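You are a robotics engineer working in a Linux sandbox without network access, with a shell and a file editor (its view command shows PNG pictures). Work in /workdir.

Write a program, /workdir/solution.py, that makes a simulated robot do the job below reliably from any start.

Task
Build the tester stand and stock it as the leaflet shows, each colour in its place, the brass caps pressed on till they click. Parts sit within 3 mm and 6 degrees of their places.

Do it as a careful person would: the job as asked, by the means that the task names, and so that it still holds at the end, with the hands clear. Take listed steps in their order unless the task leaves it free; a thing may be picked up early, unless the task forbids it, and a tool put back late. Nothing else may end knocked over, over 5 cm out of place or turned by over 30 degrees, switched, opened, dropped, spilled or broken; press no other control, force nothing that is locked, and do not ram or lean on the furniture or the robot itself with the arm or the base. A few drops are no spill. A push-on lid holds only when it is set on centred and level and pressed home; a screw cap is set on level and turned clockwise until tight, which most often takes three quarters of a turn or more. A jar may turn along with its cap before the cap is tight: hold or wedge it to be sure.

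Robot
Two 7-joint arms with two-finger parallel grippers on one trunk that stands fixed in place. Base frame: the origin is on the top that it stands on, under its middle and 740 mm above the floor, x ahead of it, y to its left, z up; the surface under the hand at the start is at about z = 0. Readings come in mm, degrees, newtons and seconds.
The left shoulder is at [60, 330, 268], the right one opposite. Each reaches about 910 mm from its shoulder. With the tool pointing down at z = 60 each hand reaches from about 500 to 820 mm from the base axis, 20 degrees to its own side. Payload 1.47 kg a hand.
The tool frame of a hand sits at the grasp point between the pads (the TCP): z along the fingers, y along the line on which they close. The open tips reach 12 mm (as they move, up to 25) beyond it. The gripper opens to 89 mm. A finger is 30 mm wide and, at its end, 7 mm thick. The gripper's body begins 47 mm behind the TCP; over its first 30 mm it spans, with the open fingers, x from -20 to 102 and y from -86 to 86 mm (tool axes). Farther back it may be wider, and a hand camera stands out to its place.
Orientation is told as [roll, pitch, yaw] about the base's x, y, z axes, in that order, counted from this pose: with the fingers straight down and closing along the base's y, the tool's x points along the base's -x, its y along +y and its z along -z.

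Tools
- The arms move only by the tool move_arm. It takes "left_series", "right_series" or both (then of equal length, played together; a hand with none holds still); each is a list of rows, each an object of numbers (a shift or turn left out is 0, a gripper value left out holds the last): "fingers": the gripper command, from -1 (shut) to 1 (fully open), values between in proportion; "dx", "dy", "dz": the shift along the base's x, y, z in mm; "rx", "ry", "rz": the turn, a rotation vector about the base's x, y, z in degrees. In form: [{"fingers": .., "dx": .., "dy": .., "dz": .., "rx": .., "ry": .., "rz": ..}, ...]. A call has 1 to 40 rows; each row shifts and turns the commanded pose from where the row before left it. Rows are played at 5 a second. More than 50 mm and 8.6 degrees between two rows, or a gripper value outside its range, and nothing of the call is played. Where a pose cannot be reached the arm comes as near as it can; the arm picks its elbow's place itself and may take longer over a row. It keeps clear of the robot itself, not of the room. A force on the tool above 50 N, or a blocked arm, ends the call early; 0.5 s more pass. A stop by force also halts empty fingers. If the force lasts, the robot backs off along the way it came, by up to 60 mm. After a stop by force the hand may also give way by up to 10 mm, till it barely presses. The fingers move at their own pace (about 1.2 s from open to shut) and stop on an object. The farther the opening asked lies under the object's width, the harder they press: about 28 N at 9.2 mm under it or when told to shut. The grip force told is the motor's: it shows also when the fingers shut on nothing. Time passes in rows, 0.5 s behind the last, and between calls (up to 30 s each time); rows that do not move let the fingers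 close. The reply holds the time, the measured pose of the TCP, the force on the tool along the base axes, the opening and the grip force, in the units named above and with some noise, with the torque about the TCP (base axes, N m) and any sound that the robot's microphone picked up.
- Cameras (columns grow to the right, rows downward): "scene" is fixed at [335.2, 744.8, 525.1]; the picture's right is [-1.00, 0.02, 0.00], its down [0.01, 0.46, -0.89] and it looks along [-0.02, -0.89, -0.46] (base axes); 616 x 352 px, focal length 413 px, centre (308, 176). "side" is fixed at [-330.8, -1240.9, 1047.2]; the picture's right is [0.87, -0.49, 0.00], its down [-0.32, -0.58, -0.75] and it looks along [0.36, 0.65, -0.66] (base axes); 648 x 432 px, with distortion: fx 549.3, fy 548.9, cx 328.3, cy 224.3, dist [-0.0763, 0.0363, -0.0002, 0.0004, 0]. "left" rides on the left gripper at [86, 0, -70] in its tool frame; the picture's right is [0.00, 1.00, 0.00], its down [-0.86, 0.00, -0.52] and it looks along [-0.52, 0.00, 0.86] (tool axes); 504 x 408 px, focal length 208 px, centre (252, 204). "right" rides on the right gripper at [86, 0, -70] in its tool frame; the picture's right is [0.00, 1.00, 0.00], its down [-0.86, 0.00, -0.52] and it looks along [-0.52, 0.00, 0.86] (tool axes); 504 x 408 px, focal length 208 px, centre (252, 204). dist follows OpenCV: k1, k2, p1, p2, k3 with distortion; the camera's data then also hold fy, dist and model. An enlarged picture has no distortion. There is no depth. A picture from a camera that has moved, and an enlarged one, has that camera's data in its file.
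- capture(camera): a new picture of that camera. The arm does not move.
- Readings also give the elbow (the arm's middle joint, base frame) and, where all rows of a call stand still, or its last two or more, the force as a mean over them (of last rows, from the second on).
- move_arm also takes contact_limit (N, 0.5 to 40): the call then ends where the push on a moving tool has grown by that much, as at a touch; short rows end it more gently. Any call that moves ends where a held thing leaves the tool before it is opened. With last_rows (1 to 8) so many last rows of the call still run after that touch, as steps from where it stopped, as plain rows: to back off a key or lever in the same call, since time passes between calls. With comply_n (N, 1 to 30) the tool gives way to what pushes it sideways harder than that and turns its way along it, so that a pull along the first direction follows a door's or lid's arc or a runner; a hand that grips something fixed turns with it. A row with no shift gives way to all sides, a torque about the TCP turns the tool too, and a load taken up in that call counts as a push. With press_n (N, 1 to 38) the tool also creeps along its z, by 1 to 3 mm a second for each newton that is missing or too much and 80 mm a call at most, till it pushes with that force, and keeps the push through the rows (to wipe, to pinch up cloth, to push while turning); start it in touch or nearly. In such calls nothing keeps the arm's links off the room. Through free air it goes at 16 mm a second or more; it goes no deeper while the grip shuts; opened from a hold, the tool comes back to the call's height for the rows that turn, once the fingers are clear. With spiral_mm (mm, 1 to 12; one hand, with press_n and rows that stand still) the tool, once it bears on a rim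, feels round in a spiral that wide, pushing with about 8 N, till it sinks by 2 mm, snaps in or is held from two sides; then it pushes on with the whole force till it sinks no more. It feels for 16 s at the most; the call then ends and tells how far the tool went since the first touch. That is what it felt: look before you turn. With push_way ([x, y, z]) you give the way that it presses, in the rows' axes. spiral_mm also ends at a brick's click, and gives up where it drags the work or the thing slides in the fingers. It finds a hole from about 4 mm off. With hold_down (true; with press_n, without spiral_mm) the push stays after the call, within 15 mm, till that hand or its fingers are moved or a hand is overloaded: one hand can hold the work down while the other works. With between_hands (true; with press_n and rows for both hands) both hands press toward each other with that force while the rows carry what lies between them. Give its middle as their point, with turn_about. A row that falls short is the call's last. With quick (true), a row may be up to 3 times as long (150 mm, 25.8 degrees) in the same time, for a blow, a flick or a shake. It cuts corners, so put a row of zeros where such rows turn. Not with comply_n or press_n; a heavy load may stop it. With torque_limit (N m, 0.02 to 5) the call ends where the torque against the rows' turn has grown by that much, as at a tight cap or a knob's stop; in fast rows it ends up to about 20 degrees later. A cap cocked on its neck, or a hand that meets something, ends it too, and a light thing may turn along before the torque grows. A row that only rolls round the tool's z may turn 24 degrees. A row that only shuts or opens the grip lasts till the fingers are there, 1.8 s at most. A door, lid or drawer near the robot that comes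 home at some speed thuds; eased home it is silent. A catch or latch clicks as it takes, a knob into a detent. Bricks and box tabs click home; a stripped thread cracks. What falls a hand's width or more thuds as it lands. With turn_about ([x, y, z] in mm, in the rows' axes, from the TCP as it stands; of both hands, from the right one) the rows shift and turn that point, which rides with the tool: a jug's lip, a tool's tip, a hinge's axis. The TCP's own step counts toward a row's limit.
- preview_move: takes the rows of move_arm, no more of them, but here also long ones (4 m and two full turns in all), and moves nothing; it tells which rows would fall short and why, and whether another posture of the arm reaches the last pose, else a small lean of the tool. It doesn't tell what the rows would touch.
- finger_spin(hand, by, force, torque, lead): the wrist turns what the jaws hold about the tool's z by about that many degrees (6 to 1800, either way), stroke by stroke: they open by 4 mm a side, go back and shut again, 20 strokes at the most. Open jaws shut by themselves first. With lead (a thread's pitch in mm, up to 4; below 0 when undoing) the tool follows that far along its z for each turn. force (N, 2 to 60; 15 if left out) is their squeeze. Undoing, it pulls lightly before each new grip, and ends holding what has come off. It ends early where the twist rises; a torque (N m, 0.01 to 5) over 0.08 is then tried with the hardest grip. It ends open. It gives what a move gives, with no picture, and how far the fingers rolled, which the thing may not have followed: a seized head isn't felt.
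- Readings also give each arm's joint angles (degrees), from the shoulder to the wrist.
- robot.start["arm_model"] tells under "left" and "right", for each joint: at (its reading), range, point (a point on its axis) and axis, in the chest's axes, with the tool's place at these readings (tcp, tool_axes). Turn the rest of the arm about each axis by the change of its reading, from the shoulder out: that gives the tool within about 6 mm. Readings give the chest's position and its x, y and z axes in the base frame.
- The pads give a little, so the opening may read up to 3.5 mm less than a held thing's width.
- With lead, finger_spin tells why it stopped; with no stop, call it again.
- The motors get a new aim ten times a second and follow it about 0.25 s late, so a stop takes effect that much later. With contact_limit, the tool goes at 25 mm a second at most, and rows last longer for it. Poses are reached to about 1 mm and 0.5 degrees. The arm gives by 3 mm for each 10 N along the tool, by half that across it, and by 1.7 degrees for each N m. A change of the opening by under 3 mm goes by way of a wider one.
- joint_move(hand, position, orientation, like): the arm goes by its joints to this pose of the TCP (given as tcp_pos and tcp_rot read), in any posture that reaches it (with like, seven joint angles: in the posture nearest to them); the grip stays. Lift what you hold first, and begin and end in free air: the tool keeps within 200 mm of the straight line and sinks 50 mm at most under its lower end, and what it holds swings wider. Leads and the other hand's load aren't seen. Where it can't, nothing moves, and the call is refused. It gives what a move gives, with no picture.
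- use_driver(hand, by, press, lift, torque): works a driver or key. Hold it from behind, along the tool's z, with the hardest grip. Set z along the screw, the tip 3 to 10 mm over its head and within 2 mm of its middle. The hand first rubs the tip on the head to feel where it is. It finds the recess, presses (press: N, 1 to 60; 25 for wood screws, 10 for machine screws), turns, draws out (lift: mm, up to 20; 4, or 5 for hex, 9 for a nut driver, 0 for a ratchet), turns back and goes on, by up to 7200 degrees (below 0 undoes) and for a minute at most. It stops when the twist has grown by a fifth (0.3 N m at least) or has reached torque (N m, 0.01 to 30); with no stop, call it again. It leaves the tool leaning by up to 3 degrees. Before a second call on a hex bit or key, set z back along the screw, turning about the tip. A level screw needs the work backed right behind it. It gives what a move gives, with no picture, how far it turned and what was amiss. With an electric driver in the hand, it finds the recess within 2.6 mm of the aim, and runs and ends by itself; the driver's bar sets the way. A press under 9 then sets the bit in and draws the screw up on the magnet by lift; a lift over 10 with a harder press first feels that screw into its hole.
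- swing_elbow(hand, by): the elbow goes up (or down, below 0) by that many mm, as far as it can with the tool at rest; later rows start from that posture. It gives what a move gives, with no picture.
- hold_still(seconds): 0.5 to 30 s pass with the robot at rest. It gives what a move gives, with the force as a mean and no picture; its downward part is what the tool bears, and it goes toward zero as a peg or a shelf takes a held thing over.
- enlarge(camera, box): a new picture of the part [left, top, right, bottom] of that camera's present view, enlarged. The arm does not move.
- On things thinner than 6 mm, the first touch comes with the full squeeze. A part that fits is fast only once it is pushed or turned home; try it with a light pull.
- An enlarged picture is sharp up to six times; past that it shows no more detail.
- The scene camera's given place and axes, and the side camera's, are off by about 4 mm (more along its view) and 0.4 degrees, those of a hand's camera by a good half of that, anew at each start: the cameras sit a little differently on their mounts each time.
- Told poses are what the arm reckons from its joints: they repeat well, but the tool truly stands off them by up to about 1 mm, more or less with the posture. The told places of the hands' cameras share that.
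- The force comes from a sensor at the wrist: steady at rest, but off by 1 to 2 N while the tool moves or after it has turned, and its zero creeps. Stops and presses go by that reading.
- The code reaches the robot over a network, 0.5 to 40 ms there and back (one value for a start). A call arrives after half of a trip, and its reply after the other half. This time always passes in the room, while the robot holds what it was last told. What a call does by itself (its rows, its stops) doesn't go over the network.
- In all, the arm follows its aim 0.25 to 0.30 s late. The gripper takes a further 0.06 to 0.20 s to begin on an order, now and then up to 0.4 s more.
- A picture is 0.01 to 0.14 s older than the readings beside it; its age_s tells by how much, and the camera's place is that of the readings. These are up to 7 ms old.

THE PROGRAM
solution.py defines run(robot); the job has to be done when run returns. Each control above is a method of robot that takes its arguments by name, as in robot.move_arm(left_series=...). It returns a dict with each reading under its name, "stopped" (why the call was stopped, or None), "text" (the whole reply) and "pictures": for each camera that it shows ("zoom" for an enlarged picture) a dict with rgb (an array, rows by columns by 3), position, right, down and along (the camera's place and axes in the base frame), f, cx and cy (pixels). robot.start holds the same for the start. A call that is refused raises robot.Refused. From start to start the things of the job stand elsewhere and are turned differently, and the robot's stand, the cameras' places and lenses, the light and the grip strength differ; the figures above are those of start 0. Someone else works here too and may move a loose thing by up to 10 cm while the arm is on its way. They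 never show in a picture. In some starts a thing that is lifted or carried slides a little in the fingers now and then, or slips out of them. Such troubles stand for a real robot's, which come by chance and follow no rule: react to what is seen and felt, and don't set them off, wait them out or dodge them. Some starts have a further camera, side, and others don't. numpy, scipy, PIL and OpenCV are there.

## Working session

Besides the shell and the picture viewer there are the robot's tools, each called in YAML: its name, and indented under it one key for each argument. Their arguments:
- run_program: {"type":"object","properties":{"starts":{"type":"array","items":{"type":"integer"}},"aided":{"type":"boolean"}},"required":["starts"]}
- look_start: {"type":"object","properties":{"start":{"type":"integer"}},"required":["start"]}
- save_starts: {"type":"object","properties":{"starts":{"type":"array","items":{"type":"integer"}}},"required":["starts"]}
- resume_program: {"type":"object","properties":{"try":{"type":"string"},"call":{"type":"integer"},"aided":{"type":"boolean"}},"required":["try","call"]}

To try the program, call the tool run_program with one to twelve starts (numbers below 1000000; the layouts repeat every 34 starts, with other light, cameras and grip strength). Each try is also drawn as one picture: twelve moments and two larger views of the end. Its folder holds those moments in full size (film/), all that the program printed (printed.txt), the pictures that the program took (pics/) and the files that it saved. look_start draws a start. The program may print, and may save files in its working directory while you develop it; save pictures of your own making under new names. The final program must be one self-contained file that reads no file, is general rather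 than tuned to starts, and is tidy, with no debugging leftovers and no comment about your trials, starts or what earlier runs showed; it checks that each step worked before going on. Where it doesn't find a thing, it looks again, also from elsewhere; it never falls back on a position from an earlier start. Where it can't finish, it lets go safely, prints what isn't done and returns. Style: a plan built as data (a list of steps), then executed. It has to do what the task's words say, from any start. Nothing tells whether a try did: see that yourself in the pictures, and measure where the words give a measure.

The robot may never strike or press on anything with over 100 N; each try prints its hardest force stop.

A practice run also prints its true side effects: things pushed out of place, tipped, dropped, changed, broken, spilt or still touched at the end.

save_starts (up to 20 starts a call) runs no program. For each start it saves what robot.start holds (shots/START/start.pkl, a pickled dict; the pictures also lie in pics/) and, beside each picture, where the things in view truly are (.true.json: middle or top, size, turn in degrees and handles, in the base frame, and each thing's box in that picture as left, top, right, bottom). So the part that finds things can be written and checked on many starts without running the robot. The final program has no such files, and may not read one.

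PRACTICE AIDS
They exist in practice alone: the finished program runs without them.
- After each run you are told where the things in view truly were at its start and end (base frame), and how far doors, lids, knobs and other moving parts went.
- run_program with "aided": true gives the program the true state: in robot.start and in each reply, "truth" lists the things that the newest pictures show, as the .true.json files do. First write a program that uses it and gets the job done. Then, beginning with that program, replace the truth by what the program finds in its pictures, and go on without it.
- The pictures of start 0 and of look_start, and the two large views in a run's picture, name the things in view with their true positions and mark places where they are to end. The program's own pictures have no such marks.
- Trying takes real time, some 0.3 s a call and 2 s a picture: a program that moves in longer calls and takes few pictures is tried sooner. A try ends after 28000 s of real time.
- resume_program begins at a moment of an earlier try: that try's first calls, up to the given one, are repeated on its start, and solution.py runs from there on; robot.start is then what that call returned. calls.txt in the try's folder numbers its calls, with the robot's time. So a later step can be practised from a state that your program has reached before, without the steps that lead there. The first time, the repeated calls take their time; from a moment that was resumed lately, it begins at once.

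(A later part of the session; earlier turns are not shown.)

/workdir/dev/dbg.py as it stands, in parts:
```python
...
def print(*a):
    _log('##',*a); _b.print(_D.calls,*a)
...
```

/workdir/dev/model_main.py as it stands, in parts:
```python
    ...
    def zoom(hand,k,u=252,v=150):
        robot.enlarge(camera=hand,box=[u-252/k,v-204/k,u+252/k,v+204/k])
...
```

```bash
cd /workdir; cat src/g_grasping.py; cat dev/dbg.py
```

```text
# ---------------------------------------------------------------- choosing a grasp

TILTS = [side * tilt for tilt in (8, 15, 22, 30, 37, 45, 52, 60, 75, 90) for side in (1, -1)] + [0]
PAD = 15.5
SPARE, RELEASE_GAP = 16.0, 7.0
STANDOFF = 75.0
WORST_COST = 16.0

# The jaws come with `opening` and shut to `width`. `hold` is the part's pose in the tool frame,
# `part` its pose on the table.
Grasp = namedtuple("Grasp", "cost width opening hold")
Reach = namedtuple("Reach", "cost part joints")
Choice = namedtuple("Choice", "cost thing arm grasp pick place")


def leans(grips, frame, spare):
    """The ways to take each grip, given in `frame`; the hand may lean about its closing line."""
    for grip, tilt in itertools.product(grips, TILTS):
        sine, cosine = np.sin(np.radians(tilt)), np.cos(np.radians(tilt))
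        ahead = (grip.reach - PAD * cosine) * np.clip(tilt / 45, -1, 1)
        tool = (frame @ turn(z=grip.across) @ shift(grip.x - ahead, 0, grip.tip + PAD * abs(sine))
                @ turn(y=tilt) @ DOWN @ shift(z=-tip_reach(grip.width)))
        yield Grasp(grip.cost + (tilt / 40) ** 2 + abs(tilt) / 100, grip.width,
                    min(grip.width + spare, OPEN), inverse(tool))


def firm(kind, options):
    """Those grasps in which both pads bear on the part; a small bearing area costs more."""
    pads = lattice((-1, 1), span(14.5, 1), np.arange(0.5, 24))[:, [1, 0, 2]]
    out = []
    for grasp in options:
        points = pads * [1, grasp.width / 2 - 0.4, -1] + tip_reach(grasp.width) * UP
        area = (kind.depth(apply(inverse(grasp.hold), points)) > 0).reshape(2, -1).sum(1).min()
        if area > 3:
            out.append(grasp._replace(cost=grasp.cost + ramp(area, 25, 0)))
    return out


def grasps(kind, spare=SPARE):
    """The grasps with which a part goes into its seat."""
    return firm(kind, leans(kind.grips, np.eye(4), spare))


def handholds(kind, T, odd=False):
    """Grasps across a part that lies at T, to put it elsewhere; the odd ones are shallow, tight or off its middle."""
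    lying = laid(kind, rest_of(kind, T))
    size = np.ptp(apply(lying, kind.corners), axis=0)
    tips = [size[2] / 2 - 12] + odd * [size[2] / 2 - 4 if kind.round else size[2] - 7]
    grips = [Grip(across, size[1 - k], x, tip, min(size[k] / 2 - 1.5, 14),
                  1 + size[1 - k] / 80 + abs(x) / 60 + tip / 30)
             for k, across in ((0, 0), (1, 90), (0, 180), (1, 270)) if size[1 - k] < OPEN - 8
             for x in (np.linspace(-0.45, 0.45, 7) * size[k] if odd else span(45 * (size[k] > 200), 45))
             for tip in np.unique(np.maximum(tips, 0.5 if lies_flat(kind, T) else 1.5))]
    return firm(kind, leans(grips, inverse(lying), 7.0 if odd else 10.0))


def touches(thing):
    """The ways to set the shut finger tips just over a part as it lies."""
    lying = laid(thing.kind, rest_of(thing.kind, thing.pose))
    top = apply(lying, thing.kind.corners)[:, 2].max()
    return leans([Grip(across, 0, 0, top + 3, 27, 0) for across in range(0, 360, 45)], inverse(lying), 0.0)


class Planner(Finder):
    """Finds a hand, a grasp and postures that take a thing from where it is to a goal."""

    # The more whim, the less likely it is that a choice that has failed is made again, and
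    # the more of the margin between the arms is given up; the robot guards that one itself.
    whim = 0.0

    def approaches(self, thing, grasp, poses, opening):
        """Those poses of the thing at which the open hand can come straight down on it."""
        poses = np.array(poses).reshape(-1, 4, 4)
        poses = poses[(poses @ inverse(grasp.hold))[:, 2, 2] < -0.2]
        if not len(poses):
            return []
        lifts = (2 * lies_flat(thing.kind, poses[0]), 8, 25, 50, 80, 120)
        tools = np.array([shift(z=lift) @ poses @ inverse(grasp.hold) for lift in lifts])
        balls, solids = hand_balls(opening), self.solids(thing) + MAST + FEET + self.keep_out[:1]
        clear = room(carried(tools, balls), solids + [TABLE], 15.0)
        shut = room(carried(tools[0], finger_balls(grasp.width)), solids + [TABLE], 5.0)
        own = room(carried(np.linalg.inv(poses) @ tools, balls), thing.kind.solids, 5.0)
        free = np.vstack([clear, shut + 1, own]).min(0) > 1.2
        cost = (1.5 * ramp(clear[1:].min(0), 8, 1) + ramp(tools[0, :, 2, 2], -0.75, -0.25)
                + self.whim * self.random.random(len(poses))
                + sum(3 * ramp(np.linalg.norm((tools[0] - miss) * [1, 1, 1, 0.02], axis=(1, 2)), 1.2, 0.5)
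                      for miss in thing.misses))
        return sorted(zip(cost[free], poses[free]), key=lambda option: option[0])

    def reach(self, arm, thing, grasp, approaches, bound):
        """The approach that suits the arm best, if it costs less than the bound."""
        body = np.vstack([hand_balls(grasp.opening), carried(grasp.hold, thing.kind.balls)])
        parked = link_poses(self.other(arm).hand, PARKED)
        others = np.vstack([*link_balls(self.other(arm).hand, parked), carried(parked[-1], hand_balls(OPEN))])
        solids, given_up = self.solids(thing), min(4 * self.whim, 16) * np.array([0, 0, 0.5, 1])
        options, best = [], None
        for cost, part in approaches:
            joints = postures(arm.hand, part @ inverse(grasp.hold), 5.0)
            if len(joints):
                costs = cost + strain(arm.hand, joints)
                order = np.argsort(costs)[:24]
                options.append((costs[order], part, joints[order]))
        for costs, part, joints in sorted(options, key=lambda option: option[0][0]):
            if costs[0] > bound:
                break
            spare = (self.arm_room(arm, joints, body, solids, others) + given_up).min(1)
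            costs = np.where(spare > 0, costs + ramp(spare, 30, 0), np.inf)
            cost, low = costs.min(), joints[np.argmin(costs)]
            if cost < bound:
                high = self.nearest_posture(arm, shift(z=HOVER) @ part @ inverse(grasp.hold), low)
                if (high is not None and np.abs(high - low).max() < 45
                        and (self.arm_room(arm, high, body, solids, others) + given_up).min() > 0):
                    best, bound = Reach(cost, part, low), cost
        return best

    def choose(self, thing, starts, goals, options, bound=WORST_COST):
        """The best of the optional grasps to take the thing from a start to a goal, or None."""
        best = None
        starts, goals = ([T for given in poses for T in alike(thing.kind, given)] for poses in (starts, goals))
        for grasp in sorted(options, key=lambda grasp: grasp.cost) if starts and goals else ():
            if grasp.cost + 1.2 > bound:
                break
            picks = self.approaches(thing, grasp, starts, grasp.opening)
            places = picks and self.approaches(thing, grasp, goals, grasp.width + RELEASE_GAP)
            for arm in self.arms.values() if places else ():
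                cost = grasp.cost + 0.4 * (np.abs(self.other(arm).joints - PARKED).max() > 12)
                pick = self.reach(arm, thing, grasp, picks, bound - cost - 0.3)
                place = pick and self.reach(arm, thing, grasp, places, bound - cost - pick.cost)
                if place:
                    bound = cost + pick.cost + place.cost
                    best = Choice(bound, thing, arm, grasp, pick, place)
        return best

    def usable(self, thing, odd):
        """The grasps of any sort with which some arm can take the thing from where it is."""
        return [grasp for grasp in grasps(thing.kind) + handholds(thing.kind, thing.pose, odd)
                if any(self.holds(thing, thing.pose, [grasp]))]

    def seatable(self, thing, seat):
        return any(self.holds(thing, seat, grasps(thing.kind, RELEASE_GAP)))

    def holds(self, thing, T, options):
        """Each of the optional grasps with each arm that can have it on the thing at this pose."""
        for grasp in options:
            approaches = self.approaches(thing, grasp, alike(thing.kind, T), grasp.opening)
            for arm in self.arms.values():
                reach = self.reach(arm, thing, grasp, approaches, WORST_COST - grasp.cost)
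                if reach:
                    yield Choice(grasp.cost + reach.cost, thing, arm, grasp, reach, reach)

    def meeting(self, give, take, twist):
        """The two moves, joined at a pose of the thing in the air that suits both arms; or None."""
        thing, moves, best, bound = give.thing, (give, take), None, 10.0
        frames = twisted(np.eye(4), np.c_[self.random.uniform((300, -150, 390), (480, 150, 480), (1500, 3)),
                                          Rotation.random(1500, self.random).as_rotvec(degrees=True)])
        parts = frames[:, None] @ pose(-thing.kind.middle) @ np.array([np.eye(4), turn(z=twist)])
        tools = parts @ np.array([inverse(move.grasp.hold) for move in moves])
        facing = (tools[..., 2, 2] < 0.15) & (tools[..., 1, 2] * [SIDE[move.arm.hand] for move in moves] < -0.3)
        for pair, hands in itertools.islice(zip(parts[facing.all(1)], tools[facing.all(1)]), 40):
            reaches = [self.reach(move.arm, thing, move.grasp, [(0, part)], bound) for move, part in zip(moves, pair)]
            if all(reaches) and reaches[0].cost + reaches[1].cost < bound:
                limbs = [np.vstack(link_balls(move.arm.hand, link_poses(move.arm.hand, reach.joints)))
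                         for move, reach in zip(moves, reaches)]
                hands = carried(hands, hand_balls(OPEN))
                back = self.nearest_posture(
                    take.arm, pair[1] @ inverse(take.grasp.hold) @ shift(z=-STANDOFF), reaches[1].joints)
                if (back is not None and np.abs(back - reaches[1].joints).max() < 30
                        and min(ball_room(limbs[k], np.vstack([limbs[1 - k], hands[1 - k]])) for k in (0, 1)) > 35
                        and room(hands, self.solids(thing) + MAST).min() > 35):
                    bound = reaches[0].cost + reaches[1].cost
                    best = give._replace(place=reaches[0]), take._replace(pick=reaches[1]._replace(joints=back))
        return best

    def relay(self, thing, seat):
        """Two moves that take a long part to its seat from hand to hand, or None."""
        kind = thing.kind
        if kind.radius < 100:
            return None
        gives = first(list(self.holds(thing, thing.pose, handholds(kind, thing.pose, odd))) for odd in (False, True))
        ways = itertools.product(gives or (), self.holds(thing, seat, grasps(kind, RELEASE_GAP)), kind.turns)
        backing = np.array([shift(z=-back) for back in np.linspace(0, STANDOFF, 4)])

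        def apart(give, take, twist):
            giver = carried(inverse(give.grasp.hold) @ backing, hand_balls(give.grasp.width + RELEASE_GAP))
            taker = carried(turn(z=twist) @ inverse(take.grasp.hold) @ backing, hand_balls(take.grasp.width + SPARE))
            return min(ball_room(giver[0], taker).min(), ball_room(giver, taker[0]).min()) > 22

        ways = sorted((way for way in ways if way[0].arm is not way[1].arm), key=lambda way: way[0].cost + way[1].cost)
        meetings = (self.meeting(*way) for way in ways if apart(*way))
        return first(itertools.islice(meetings, 8))

    def clear_spots(self, thing, count=6):
        """Clear places on the table or on a board, amid the other things; the handiest come first."""
        others = self.resting(thing)
        sides = [other.middle()[1] for other in others]
        points = lattice(np.arange(160, 580, 20), np.arange(min(sides), max(sides), 20), [0])
        probes = np.c_[points, np.zeros(len(points))]
        low = room(probes[:, None], self.solids(thing) + MAST + FEET, 100.0)
        for board in (other for other in others if other.kind is BOARD):
            inside = (BOARD.corners.max(0) - np.abs(apply(inverse(board.pose), points)))[:, :2].min(1)
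            beside = room(probes[:, None] + [0, 0, 9, 0], self.solids(thing, board), 100.0)
            low, points[inside > 0, 2] = np.where(inside > 0, np.minimum(inside, beside), low), 9
        high = room(probes[:, None] + [0, 0, 110, 0], self.solids(thing) + MAST + FEET, 130.0)
        stretch = np.min([np.abs(np.linalg.norm((points - at)[:, :2], axis=1) - 400) for at in SHOULDER.values()], 0)
        cost = (3 * ramp(low, 80, 20) + 2 * ramp(high, 130, 60) + stretch / 100
                + np.linalg.norm(points - thing.middle(), axis=1) / 400)
        spots = []
        for k in np.argsort(cost):
            if low[k] > 25 and len(spots) < count and all(np.linalg.norm(points[k] - spot) > 110 for spot in spots):
                spots.append(points[k])
        return spots

    def poses_at(self, thing, spot, rest):
        """The poses in which the thing lies at a spot as `rest` says, clear of all else."""
        kind = thing.kind
        yaws = [0] if kind.round and abs(rest[2, 2]) > 0.5 else range(0, 360, 45)
        poses = np.array([pose(spot) @ turn(z=yaw) @ laid(kind, rest) for yaw in yaws])
        floor = [other for other in self.resting() if other.kind is BOARD and spot[2] > 0]
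        return list(poses[room(carried(poses, kind.balls), self.solids(thing, *floor) + MAST + FEET) > 12])

    def stops(self, thing, poses, goals, options):
        """Those of the poses from which one move takes the thing to one of the goals."""
        onward = self.choose(thing, poses, goals, options, 10)
        if not onward:
            return []
        others = [T for T in poses if misfit(thing.kind, T, onward.pick.part) > 1]
        return [onward.pick.part] + (self.stops(thing, others, goals, options) if len(others) < len(poses) else [])

    def detour(self, thing, seat, options):
        """A move to a clear spot: one from where the thing gets to its seat in one or two more, if there is one."""
        kind, spots = thing.kind, self.clear_spots(thing)
        ready = [[] for _ in spots]
        for far, (spot, near), rest in itertools.product((False, True), zip(spots, ready), kind.rests):
            poses = [T for T in self.poses_at(thing, spot, rest) if all(misfit(kind, T, known) > 1 for known in near)]
            stops = (self.stops(thing, poses, near, grasps(kind) + handholds(kind, rest)) if far
                     else self.stops(thing, poses, [seat], grasps(kind)))
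            choice = self.choose(thing, [thing.pose], stops, options)
            if choice:
                return choice
            near += [] if far else stops
        return first(self.choose(thing, [thing.pose], self.poses_at(thing, spot, rest_of(kind, thing.pose)), options)
                     for spot in spots if np.linalg.norm(spot - thing.middle()) > 80)

    def clearing(self, thing, seat, movable):
        """A move that takes another part out of the way of the thing, or off its seat."""
        balls = carried(np.array([thing.pose, seat]), thing.kind.balls)
        near = {other: room(balls, other.solids(), 100.0).min() for other in movable if other is not thing}
        for other in sorted((other for other in near if near[other] < 100), key=near.get)[:4]:
            known, other.pose = other.pose, None
            helps = self.seatable(thing, seat) and self.usable(thing, False)
            other.pose = known
            options = helps and (self.usable(other, False) or self.usable(other, True))
            for spot in self.clear_spots(other) if options else ():
                if room(balls, [block((1, 1, 1), spot)], 200.0).min() > 140:
                    goals = [T for rest in (np.eye(4), rest_of(other.kind, known))
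                             for T in self.poses_at(other, spot, rest)]
                    choice = self.choose(other, [known], goals, options)
                    if choice:
                        return choice
        return None

    def nudge(self, thing):
        """A move that drags the thing by its top to where it has more room, or None."""
        balls, foot = carried(thing.pose, thing.kind.balls), thing.corners()[:, 2].min()
        walls = [solid for solid in self.solids(thing) + MAST + FEET + self.keep_out
                 if solid.pose[2, 3] + np.abs(solid.pose[2, :3]) @ solid.half > foot + 4]
        paths = np.array([[pose(way * length) for length in (6, 15, 25, 40)] for way in spokes(16)])
        rooms = room(carried(paths, balls), walls)
        ends = apply(paths[:, -1], thing.middle()[None])[:, 0]
        rubbing = np.maximum(min(room(balls, walls), 0) - rooms.min(1), 0)
        worth = (rooms[:, -1] + 0.3 * room(np.c_[ends + 90 * UP, np.zeros(len(ends))][:, None], walls, 120.0)
                 - 0.15 * np.linalg.norm(ends - 350 * AHEAD, axis=1) - 10 * rubbing
                 + 4 * self.whim * self.random.random(len(ends)))
        choices = sorted(self.holds(thing, thing.pose, touches(thing)), key=lambda choice: choice.cost)
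        for k, choice in itertools.product(np.argsort(-worth), choices[:12]):
            hand = carried(paths[k] @ choice.pick.part @ inverse(choice.grasp.hold), hand_balls(0))
            if room(hand, self.solids(thing) + MAST + self.keep_out).min() > 3:
                return choice._replace(place=choice.pick._replace(part=paths[k, -1] @ choice.pick.part))
        return None



# ---- development logging
import pickle as _pickle, time as _time, traceback as _tb, builtins as _b
np.set_printoptions(suppress=True, precision=1, linewidth=200)
class _D: log=None; t=0; looks=[]; calls=0; cap=1000; hook=None; b=None; truth=None
class _Cap(Exception): pass
def _log(*a):
    if _D.log is None: _D.log=open('log.txt','w')
    _b.print('%4d %4.0f'%(_D.calls,_D.t),*a,file=_D.log,flush=True)
def print(*a):
    _log('##',*a); _b.print(_D.calls,*a)
def _wrap(cls,name,after=None,before=None):
    old=getattr(cls,name)
    def new(self,*a,**k):
        c=before(self,*a,**k) if before else None
        r=old(self,*a,**k)
        if after: after(self,r,c,*a,**k)
        return r
    setattr(cls,name,new)
class _Robot:
    def __init__(s,r): s.r=r; s.start=r.start; s.Refused=r.Refused
    def __getattr__(s,n):
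        f=getattr(s.r,n)
        def g(**k):
            _D.calls+=1
            if _D.calls>_D.cap or _time.process_time()>2500: raise _Cap()
            try: r=f(**k)
            except s.Refused as e: _log('REFUSED',n,str(e)[:200]); raise
            _D.t=r.get('t',_D.t); _D.truth=r.get('truth')
            if r.get('stopped') and 'changed by as much' not in r['stopped']: _log('   STOPPED',n,r['stopped'][:200])
            tx=r.get('text','')
            for l in tx.split('\n'):
                if any(w in l for w in('sound','heard','click','thud','went since')): _log('   TEXT',l[:200])
            return r
        return g
def _state(m): return [(t.kind.name,t.colour,t.pose,m.sockets.index(t.socket) if t.socket else None) for t in m.things]
def _look(m,v,c,arm,*a,**k):
    v.n=_D.calls; _D.b=m
    _D.looks.append(dict(n=_D.calls,truth=_D.truth,hand=arm.hand,tool=arm.tool,mount=arm.mount,cast=arm.cast,f=v.f,centre=v.centre,width=arm.width,joints={h:x.joints for h,x in m.arms.items()},other=m.other(arm).balls(),load=m.things.index(arm.load) if arm.load else None,things=_state(m)))
_wrap(Finder,'look',_look)
_names={id(v):k for k,v in dict(FLAT=FLAT,LOOSE=LOOSE,STANDING=STANDING,STILL=STILL,FIRM=FIRM,SWAYED=SWAYED,PROUD=PROUD,GRIPPED=GRIPPED,SLID=SLID,SLIPPED=SLIPPED).items()}
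def _fit(m,f,c,thing,sights,expected,sigma,frame=None):
    fr=central(thing.kind,expected[None])[0] if frame is None else frame
    if len(sights)<5: _log('  fit',thing,[s.view.n for s in sights],'%d/%d n%d'%(100*f.edges,100*f.paint,f.count),_names.get(id(sigma),''),twist_between(fr,expected,f.pose),'' if plausible(f) else 'BAD')
_wrap(Finder,'fit',_fit)
_wrap(Finder,"search",lambda m,f,c,thing,views,*a,**k:_log('  search',thing,f and ('%d/%d n%d'%(100*f.edges,100*f.paint,f.count),apply(f.pose,thing.kind.middle).round().tolist(),round(angle(f.pose[:3,2],UP))),'' if convincing(f) else 'BAD'))
_wrap(Finder,'calibrate',lambda m,r,c,th,views:_log('  mounts',len(views),*[twist_between(np.eye(4),np.eye(4),a.mount).round(2).tolist() for a in m.arms.values()]))
def _play(m,r,c,arm,steps,width=None,**o):
    _log('  play',arm.hand[0],len(steps),np.sum(steps,0),'w%.1f'%arm.width,'F',arm.force,'err',np.r_[arm.tool[:3,3]-arm.aim[:3,3],rotvec(arm.tool@inverse(arm.aim))],'moved',arm.tool[:3,3]-c[:3,3],r['stopped'] or '')
_wrap(Mover,'play',_play,lambda m,arm,*a,**k:arm.tool)
_wrap(Mover,'swing',lambda m,r,c,arm,j,*a:_log('  swing',arm.hand[0],arm.joints.round().astype(int).tolist(),arm.tool[:3,3].round(),'dq %.0f'%np.abs(arm.joints-j).max()))
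def _pick(m,ch,*a,**k):
    th=ch.thing
    _log('PICK',th,th.middle().round(),'tilt %d'%angle(th.pose[:3,2],UP),ch.arm.hand,'%.1f'%ch.cost,'w%g'%ch.grasp.width,'lean %d'%round(np.degrees(np.arctan2(ch.grasp.hold[0,2],-ch.grasp.hold[2,2]))),'to',apply(ch.place.part,th.kind.middle).round(),'tilt %d'%angle(ch.place.part[:3,2],UP))
_wrap(Builder,'pick',None,_pick)
_wrap(Builder,'sink',lambda m,r,c,arm,step:_log('SINK',step,m.home(arm,step),'proud %.1f'%(arm.load.pose[2,3]-m.seat(step)[2,3]),'calls',_D.calls-c,'at',twist_between(step.socket.pose(),matched(step.kind,step.socket.pose(),arm.load.pose),arm.load.pose)),lambda *a:_D.calls)
_wrap(Builder,'examine',lambda m,r,c,th:_log('EXAMINED',th,th.pose is not None and (th.middle().round().tolist(),round(angle(th.pose[:3,2],UP)))))
_wrap(Builder,'survey',lambda m,r,c:_log('SURVEYED',[str(t) for t in m.missing()],'pinned',sum(bool(t.socket) for t in m.parts),'base',m.base.middle(),'%.1f'%heading(m.base.pose[:3,0])))
_run=run
def run(robot):
    t=_time.time()
    try: _run(_Robot(robot))
    except _Cap: print('CAPPED')
    except Exception: _log(_tb.format_exc()); _b.print(_tb.format_exc()[-300:])
    import resource
    _log('END real %.0f cpu %.0f rss %d'%(_time.time()-t,_time.process_time(),resource.getrusage(0).ru_maxrss//1024))
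    _pickle.dump(_D.looks,open('looks.pkl','wb'))
_wrap(Builder,'drag',None,lambda m,ch:_log('DRAG',ch.thing,ch.thing.middle().round(),'%.1f'%ch.cost,(ch.place.part[:3,3]-ch.pick.part[:3,3]).round()))
```

```bash
cd /workdir; cat > /tmp/sheet.py <<'E'
import sys,glob,re,json,os
from PIL import Image,ImageDraw
run=sys.argv[1]; lo,hi=map(int,sys.argv[2:4]); kinds=sys.argv[4] if len(sys.argv)>4 else ''
fs=sorted(glob.glob(f'runs/{run}/pics/*.png'),key=lambda f:int(os.path.basename(f).split('_')[0]))
sel=[f for f in fs if lo<=int(os.path.basename(f).split('_')[0])<=hi and kinds in f]
print([os.path.basename(f) for f in sel])
n=len(sel); cols=5; W,H=380,308
out=Image.new('RGB',(cols*W,((n+cols-1)//cols)*H))
for i,f in enumerate(sel):
    im=Image.open(f).convert('RGB').resize((W,H),Image.LANCZOS)
    im=im.point(lambda v:int(255*(v/255)**0.7))
    ImageDraw.Draw(im).text((4,4),os.path.basename(f),fill=(255,255,0))
    out.paste(im,((i%cols)*W,(i//cols)*H))
out.save('m.png')
E
python3 - <<'E'
import glob,os
fs=sorted(glob.glob('/workdir/runs/035_start20/pics/*.png'),key=lambda f:int(os.path.basename(f).split('_')[0]))
calls=[l.split() for l in open('/workdir/runs/035_start20/calls.txt')]
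pc=[c for c in calls if c[3] in('capture','enlarge')]
fs=[f for f in fs if not os.path.basename(f).startswith('000')]
print(len(fs),len(pc))
print(' '.join(f"{c[0]}@{c[1]}={os.path.basename(f)[:-4]}" for c,f in zip(pc,fs) if 430<float(c[1])<1080))
E
```

```text
318 318
262@431.9=297_zoom 264@434.3=299_zoom 268@454.8=304_right 269@454.8=305_zoom 271@460.4=307_zoom 279@470.9=315_right 280@470.9=316_zoom 282@475.1=319_right 283@475.1=320_zoom 314@512.6=352_right 315@512.6=353_zoom 317@514.7=355_right 318@514.7=356_zoom 320@518.8=358_right 321@518.8=359_zoom 352@556.2=392_right 353@556.2=393_zoom 355@559.1=395_right 356@559.1=396_zoom 358@563.8=398_right 359@563.8=399_zoom 390@601.2=431_right 391@601.2=432_zoom 393@603.3=434_right 394@603.3=435_zoom 396@607.4=437_right 397@607.4=438_zoom 428@644.8=470_right 429@644.8=471_zoom 433@651.3=476_right 434@651.3=477_zoom 439@663.0=482_right 440@663.0=483_zoom 442@664.9=485_right 445@671.5=488_zoom 447@672.5=490_right 451@701.3=495_zoom 453@707.1=497_zoom 455@709.7=499_zoom 457@712.2=501_zoom 459@743.9=504_zoom 461@745.0=506_zoom 466@751.5=511_left 467@751.5=512_zoom 469@754.0=514_left 470@754.1=515_zoom 506@800.1=552_left 507@800.1=553_zoom 510@803.3=556_left 511@803.3=557_zoom 513@805.8=559_left 514@805.8=560_zoom 552@852.5=599_left 553@852.5=600_zoom 556@855.6=603_left 557@855.6=604_zoom 559@857.9=606_left 560@857.9=607_zoom 567@868.3=614_left 568@868.3=615_zoom 571@871.1=619_left 576@878.3=624_right 578@881.5=626_right 581@884.8=629_right 583@890.5=631_right 586@909.8=634_zoom 588@912.9=636_zoom 590@916.4=639_zoom 593@924.1=642_zoom 595@925.8=644_zoom 597@931.0=646_zoom 599@933.5=648_zoom 601@958.0=650_right 603@958.9=652_right 606@964.1=655_zoom 608@966.1=658_zoom 613@973.5=663_right 614@973.6=664_zoom 617@981.7=667_right 618@981.8=668_zoom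 623@992.6=673_right 624@992.6=674_zoom 626@994.3=676_right 629@999.9=679_zoom 631@1004.1=681_zoom 637@1016.1=687_right 638@1016.1=688_zoom 640@1020.6=691_right 641@1020.6=692_zoom 643@1022.7=694_right 644@1022.7=695_zoom 646@1025.3=697_right 647@1025.4=698_zoom 649@1027.0=700_right 650@1027.1=701_zoom 652@1029.3=703_right 653@1029.3=704_zoom 655@1031.0=706_right 656@1031.0=707_zoom 658@1034.0=709_right 659@1034.0=710_zoom 663@1041.4=714_right 664@1041.4=715_zoom 668@1050.0=719_right 669@1050.0=720_zoom 671@1051.7=722_right 675@1060.1=726_zoom 678@1067.6=729_zoom 680@1072.8=731_zoom 682@1074.5=734_zoom
```

```bash
cd /workdir; python3 /tmp/sheet.py 035_start20 305 506 zoom
```

```text
['305_zoom.png', '307_zoom.png', '316_zoom.png', '320_zoom.png', '353_zoom.png', '356_zoom.png', '359_zoom.png', '393_zoom.png', '396_zoom.png', '399_zoom.png', '432_zoom.png', '435_zoom.png', '438_zoom.png', '471_zoom.png', '477_zoom.png', '483_zoom.png', '488_zoom.png', '495_zoom.png', '497_zoom.png', '499_zoom.png', '501_zoom.png', '504_zoom.png', '506_zoom.png']
```

View /workdir/m.png

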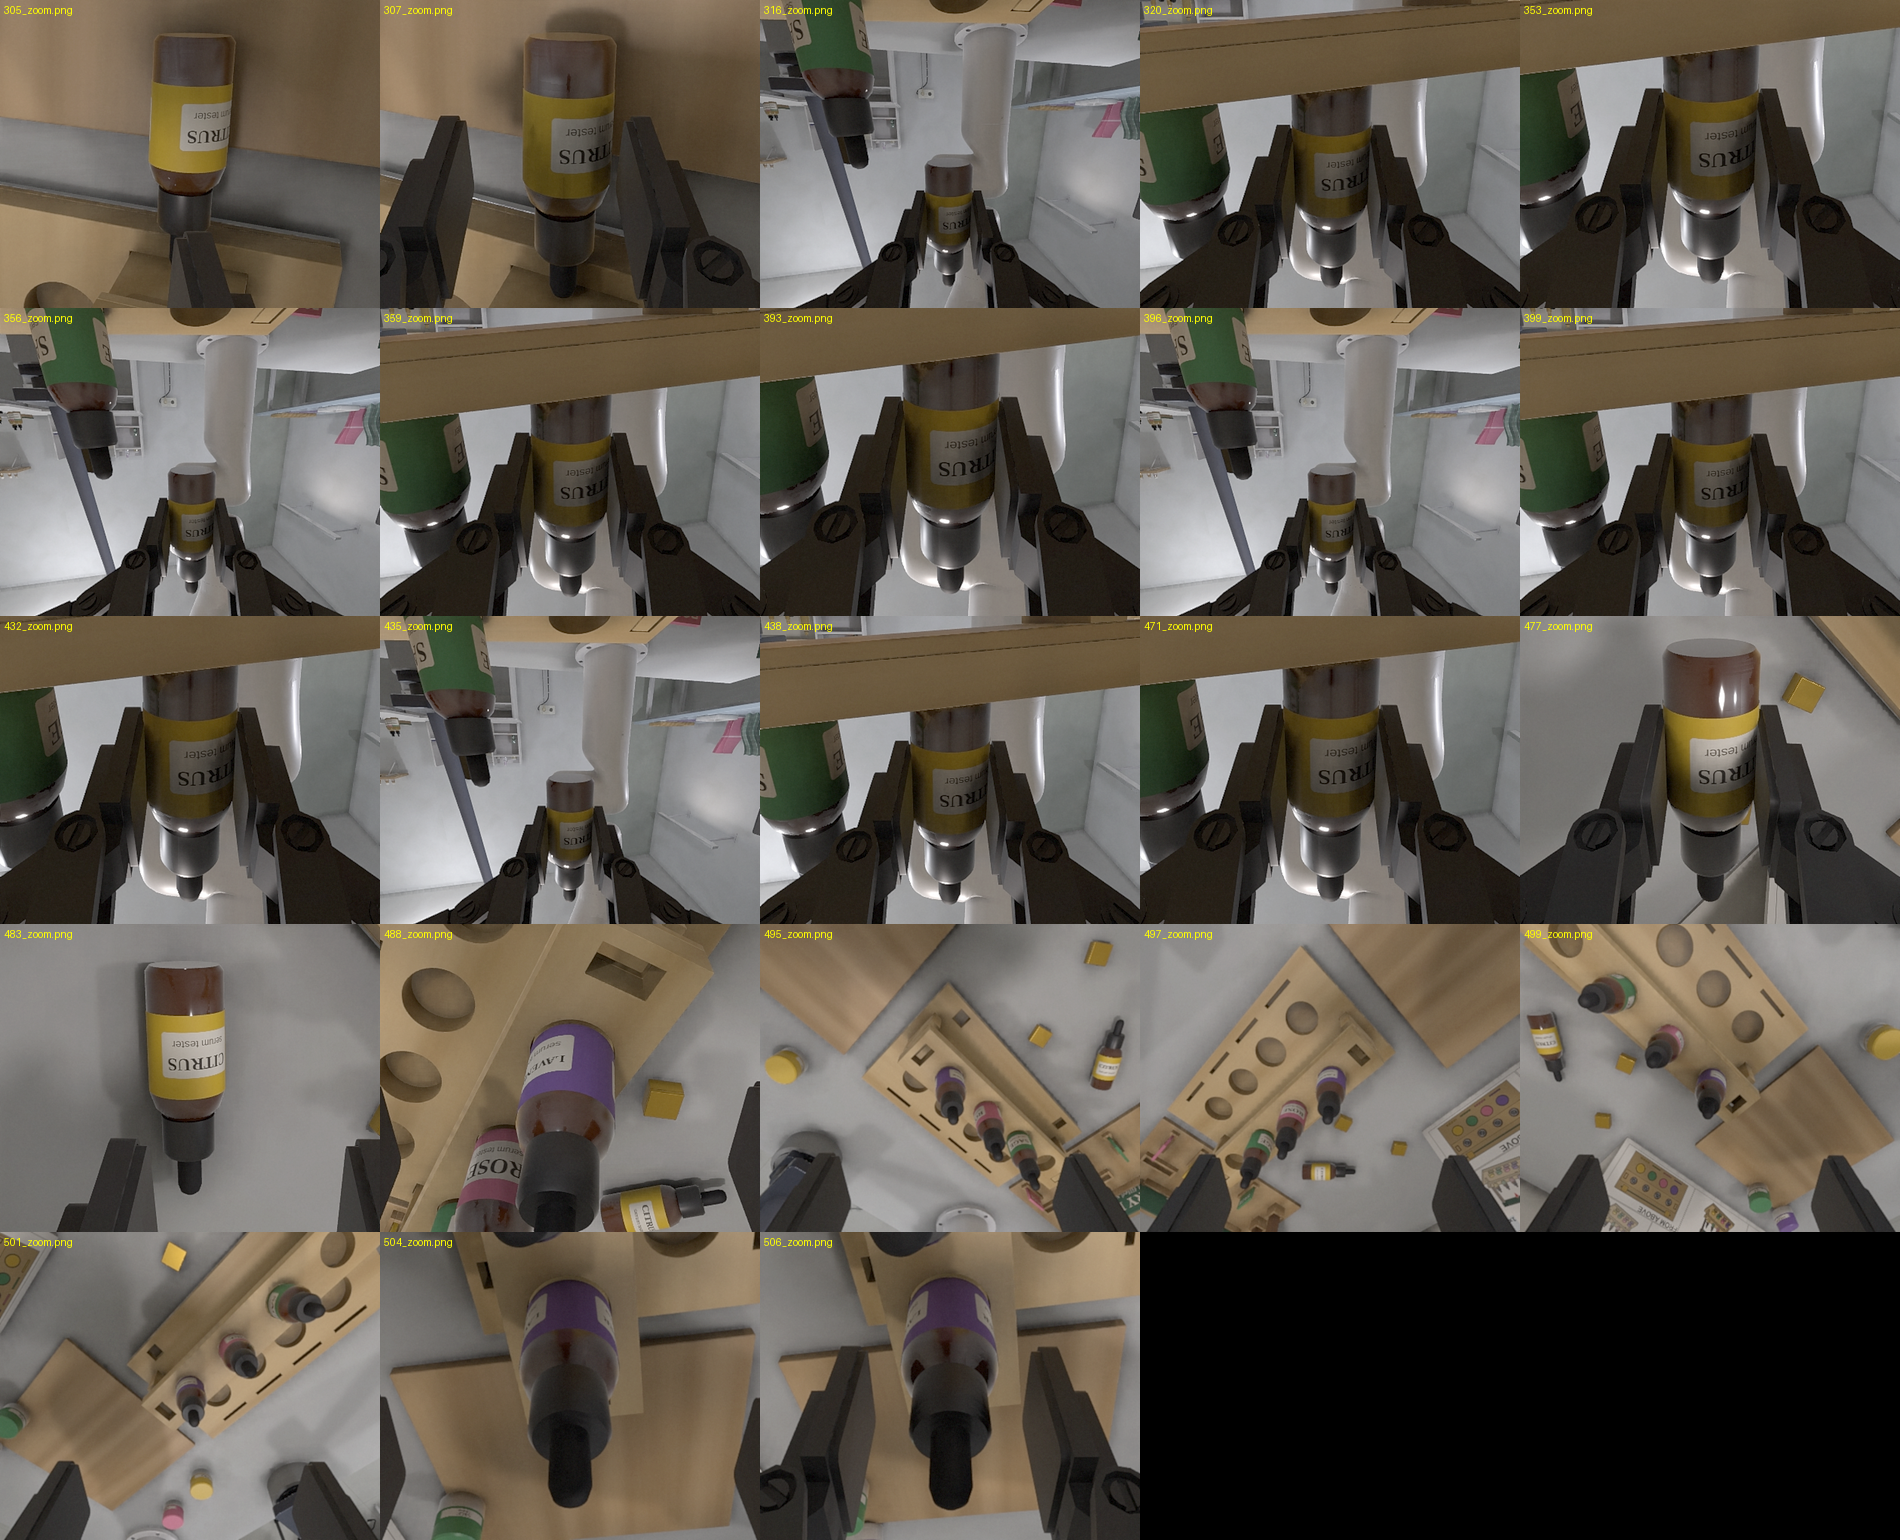

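```bash
cd /workdir; python3 -c "
from PIL import Image
import glob
fs=sorted(glob.glob('runs/035_start20/film/*.png'))
out=Image.new('RGB',(1800,1250))
for i,k in enumerate([4,5,6,7]):
    im=Image.open(fs[k]).convert('RGB')
    c=im.crop((290,130,440,300)).resize((450,510),Image.LANCZOS).point(lambda v:int(255*(v/255)**0.7))
    out.paste(c,(i*450,0))
for i,n in enumerate(['488_zoom','495_zoom','501_zoom']):
    im=Image.open(f'runs/035_start20/pics/{n}.png').convert('RGB'); print(im.size)
    out.paste(im.resize((600,486),Image.LANCZOS),(i*600,520))
out.crop((0,0,1800,1010)).save('m.png')
"; cp m.png m2.png; python3 /tmp/sheet.py 035_start20 512 700 zoom
```

```text
(504, 408)
(504, 408)
(504, 408)
['512_zoom.png', '515_zoom.png', '553_zoom.png', '557_zoom.png', '560_zoom.png', '600_zoom.png', '604_zoom.png', '607_zoom.png', '615_zoom.png', '634_zoom.png', '636_zoom.png', '639_zoom.png', '642_zoom.png', '644_zoom.png', '646_zoom.png', '648_zoom.png', '655_zoom.png', '658_zoom.png', '664_zoom.png', '668_zoom.png', '674_zoom.png', '679_zoom.png', '681_zoom.png', '688_zoom.png', '692_zoom.png', '695_zoom.png', '698_zoom.png']
```

View /workdir/m2.png

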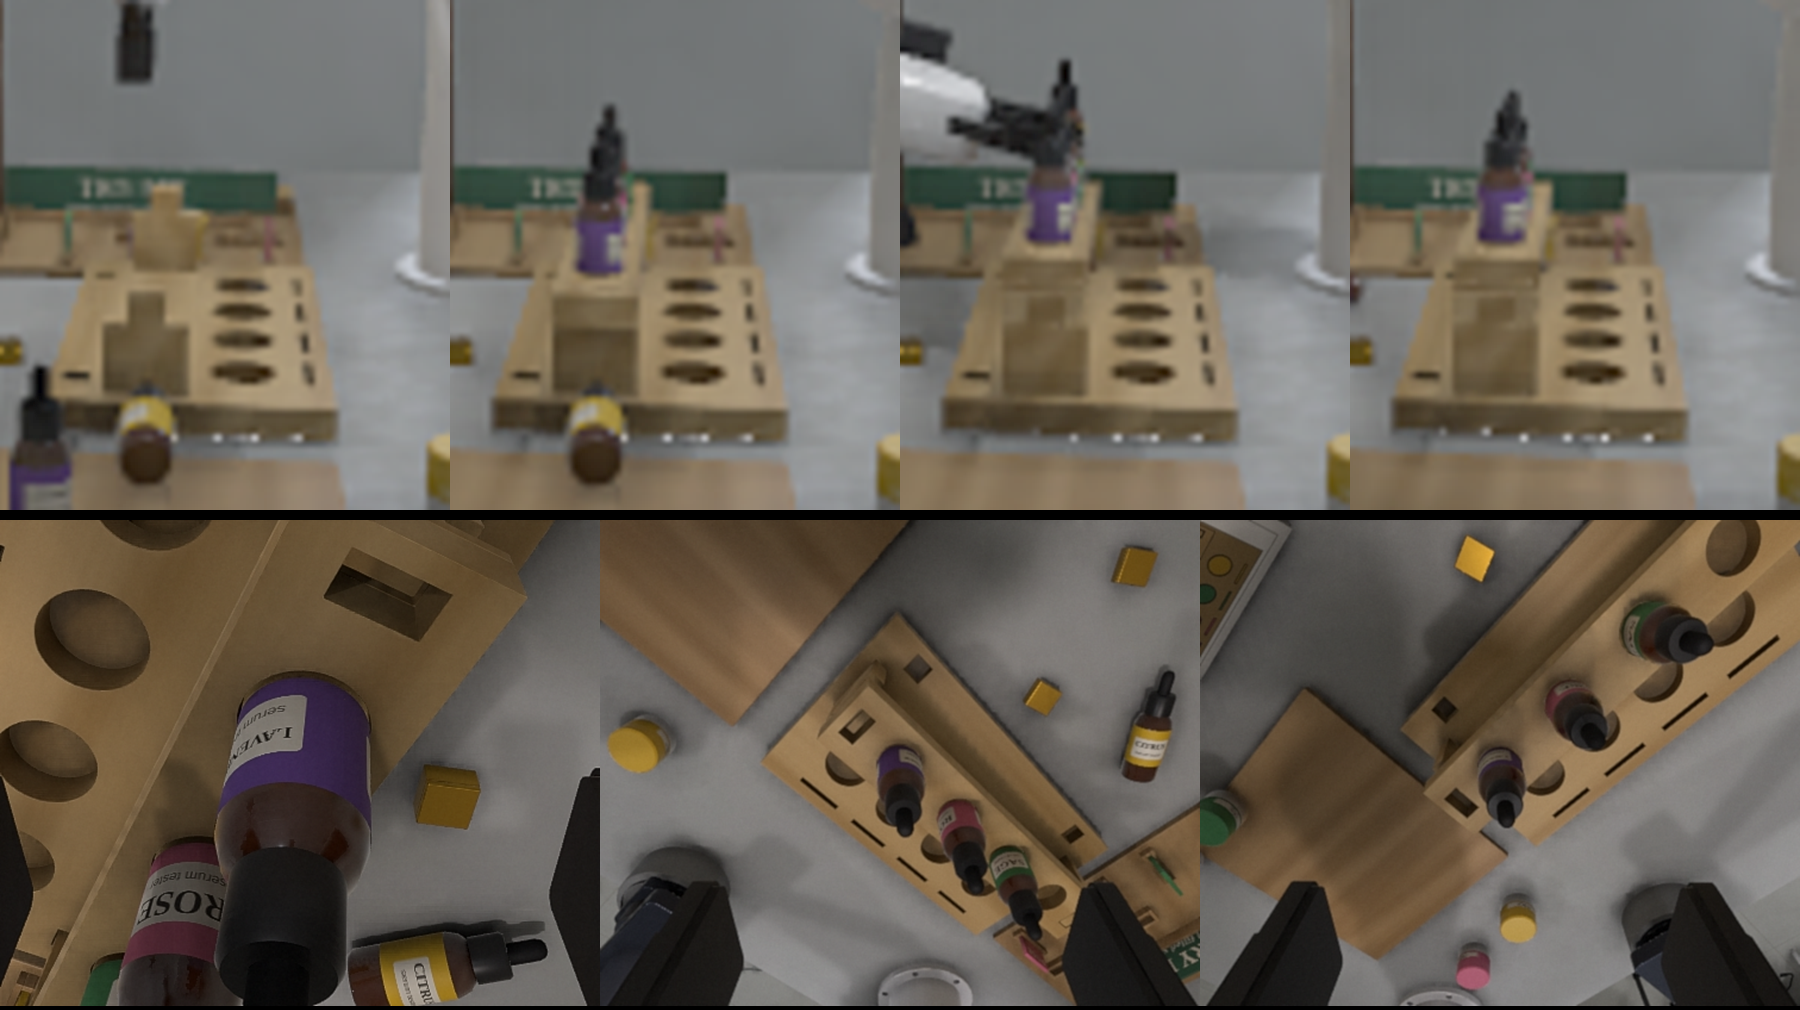

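View /workdir/m.png

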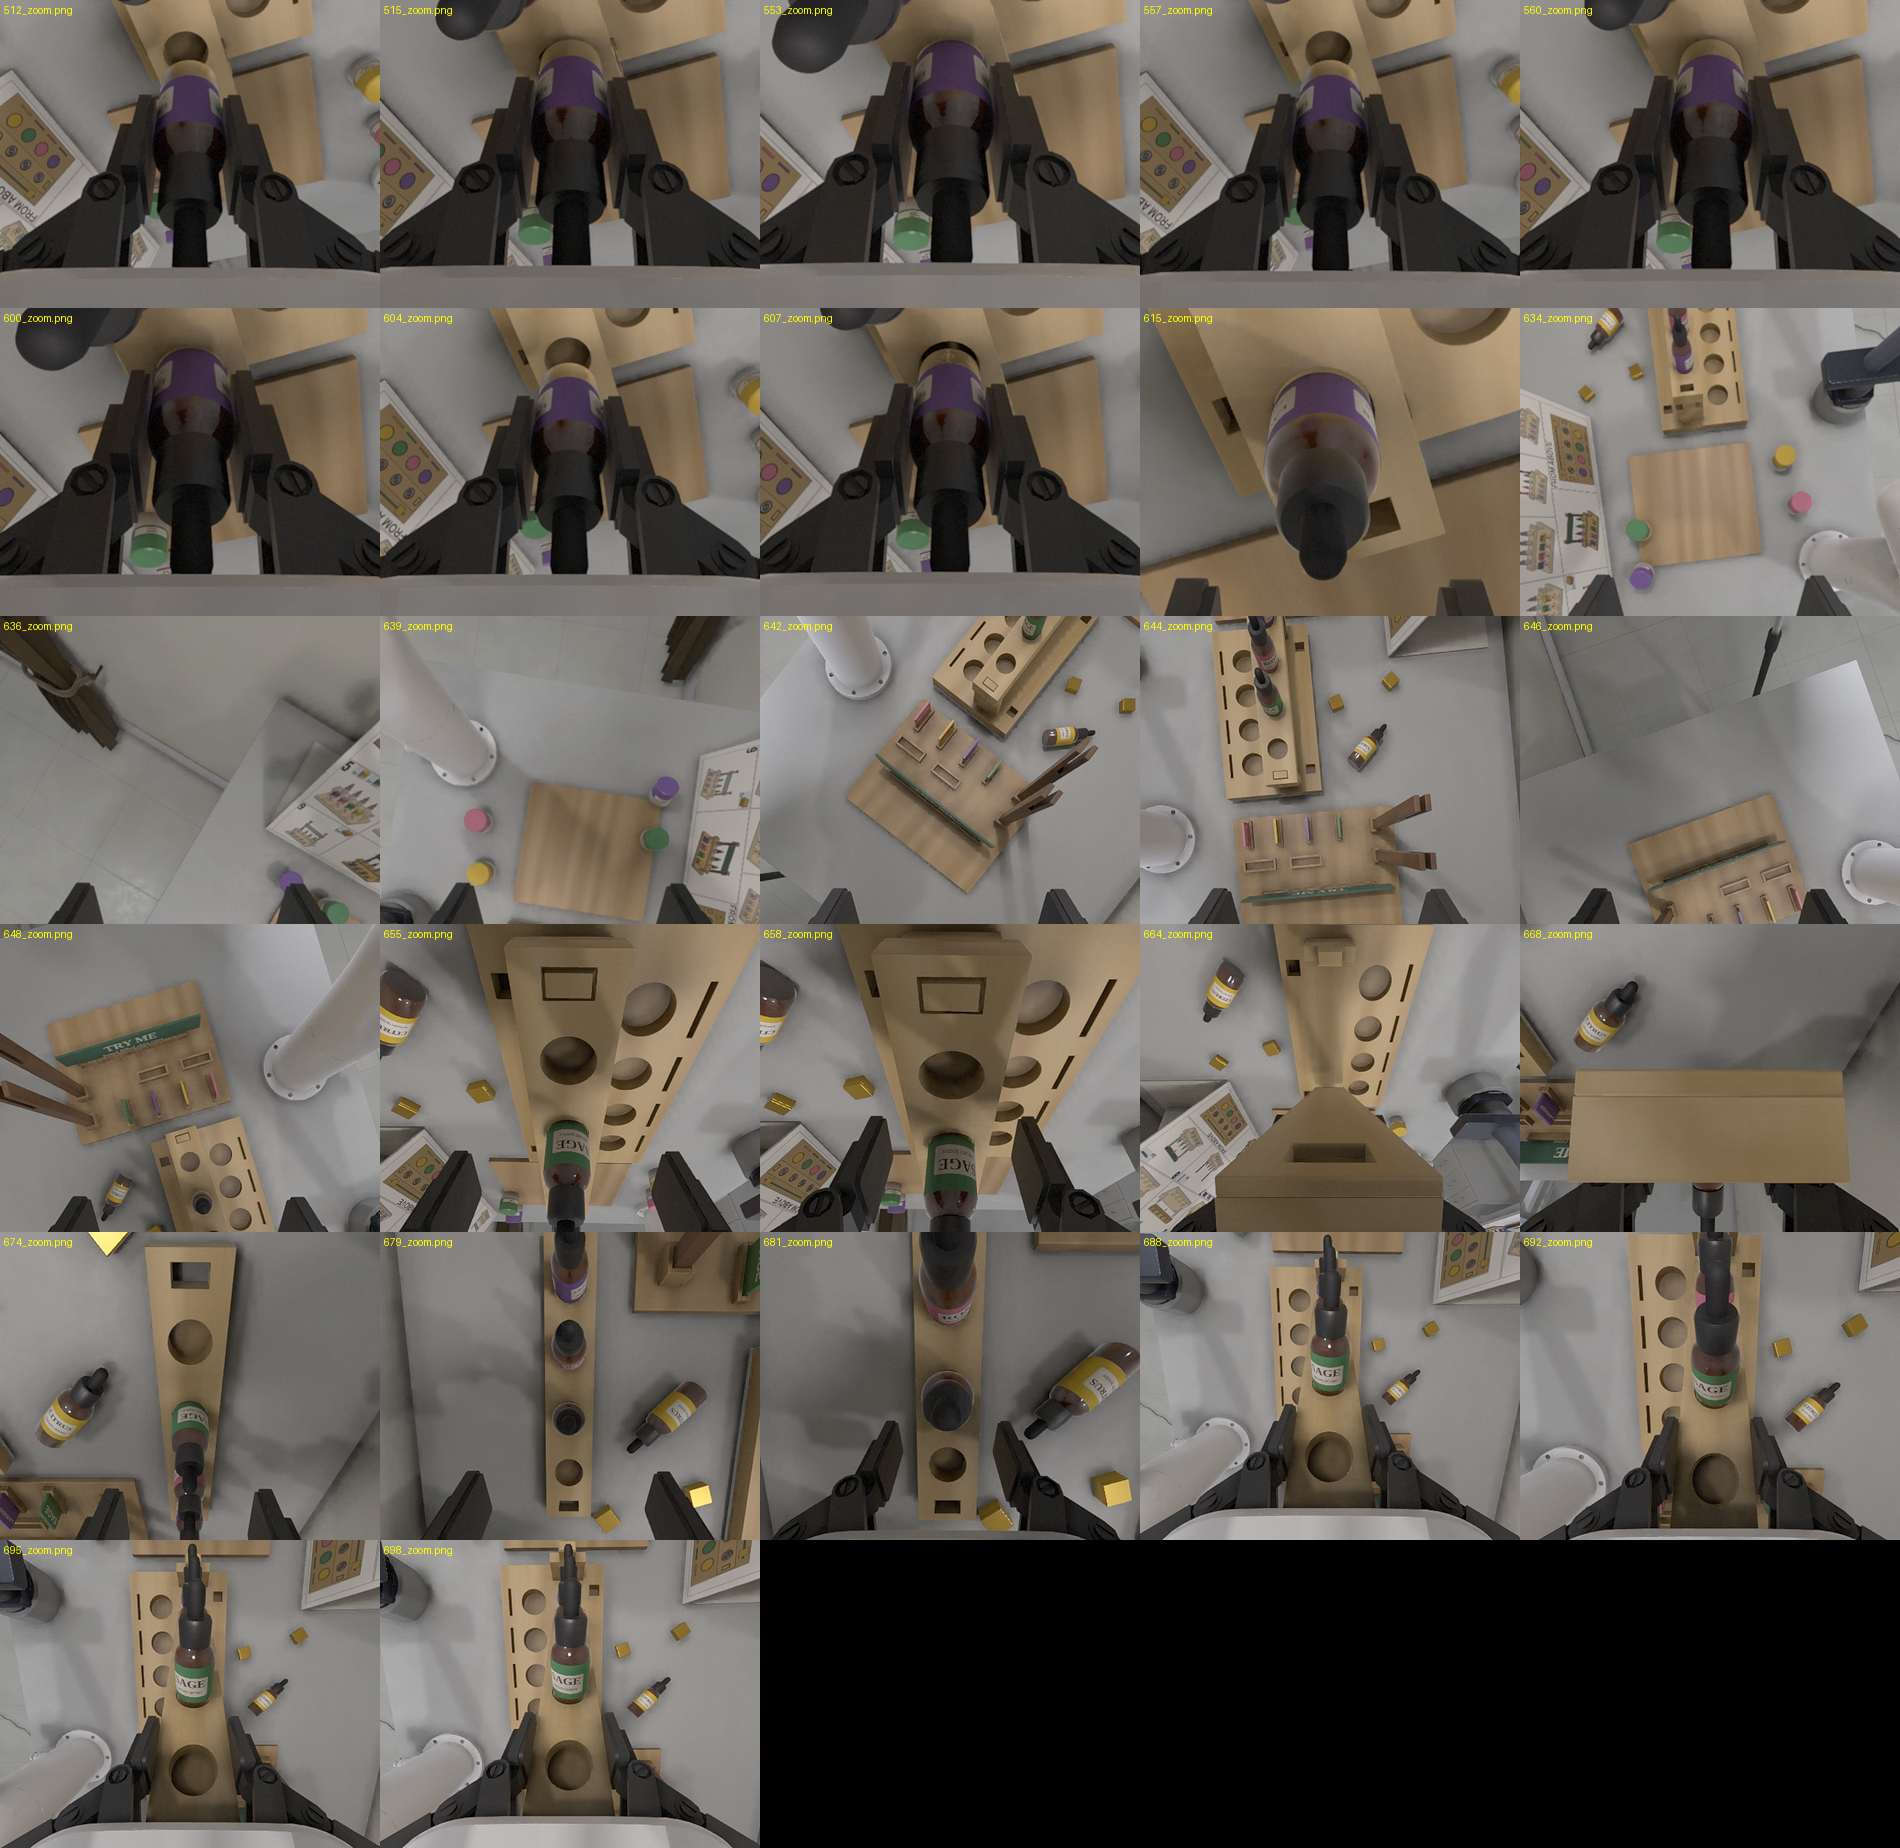

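```bash
cd /workdir; python3 - <<'E'
from PIL import Image,ImageDraw
import glob,os
out=Image.new('RGB',(1920,1500))
for i,s in enumerate(range(21,32)):
    f=sorted(glob.glob(f'runs/035_start{s}/film/*.png'))[-1]
    im=Image.open(f).convert('RGB')
    c=im.crop((200,70,500,380)).resize((480,496),Image.LANCZOS).point(lambda v:int(255*(v/255)**0.8))
    ImageDraw.Draw(c).text((4,4),str(s),fill=(255,255,0))
    out.paste(c,((i%4)*480,(i//4)*500))
out.save('m2.png')
# last zoom pictures (the look all round)
out=Image.new('RGB',(6*320,4*390))
k=0
for s in range(21,32):
    fs=sorted([f for f in glob.glob(f'runs/035_start{s}/pics/*zoom.png')],key=lambda f:int(os.path.basename(f).split('_')[0]))
    print(s,[os.path.basename(f) for f in fs[-4:]])
E
```

```text
21 ['636_zoom.png', '638_zoom.png', '640_zoom.png', '642_zoom.png']
22 ['571_zoom.png', '573_zoom.png', '575_zoom.png', '577_zoom.png']
23 ['665_zoom.png', '667_zoom.png', '669_zoom.png', '671_zoom.png']
24 ['603_zoom.png', '606_zoom.png', '608_zoom.png', '610_zoom.png']
25 ['580_zoom.png', '582_zoom.png', '584_zoom.png', '586_zoom.png']
26 ['621_zoom.png', '623_zoom.png', '625_zoom.png', '627_zoom.png']
27 ['581_zoom.png', '583_zoom.png', '585_zoom.png', '587_zoom.png']
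28 ['726_zoom.png', '728_zoom.png', '730_zoom.png', '732_zoom.png']
29 ['618_zoom.png', '620_zoom.png', '622_zoom.png', '624_zoom.png']
30 ['633_zoom.png', '635_zoom.png', '637_zoom.png', '639_zoom.png']
31 ['576_zoom.png', '578_zoom.png', '580_zoom.png', '582_zoom.png']
```

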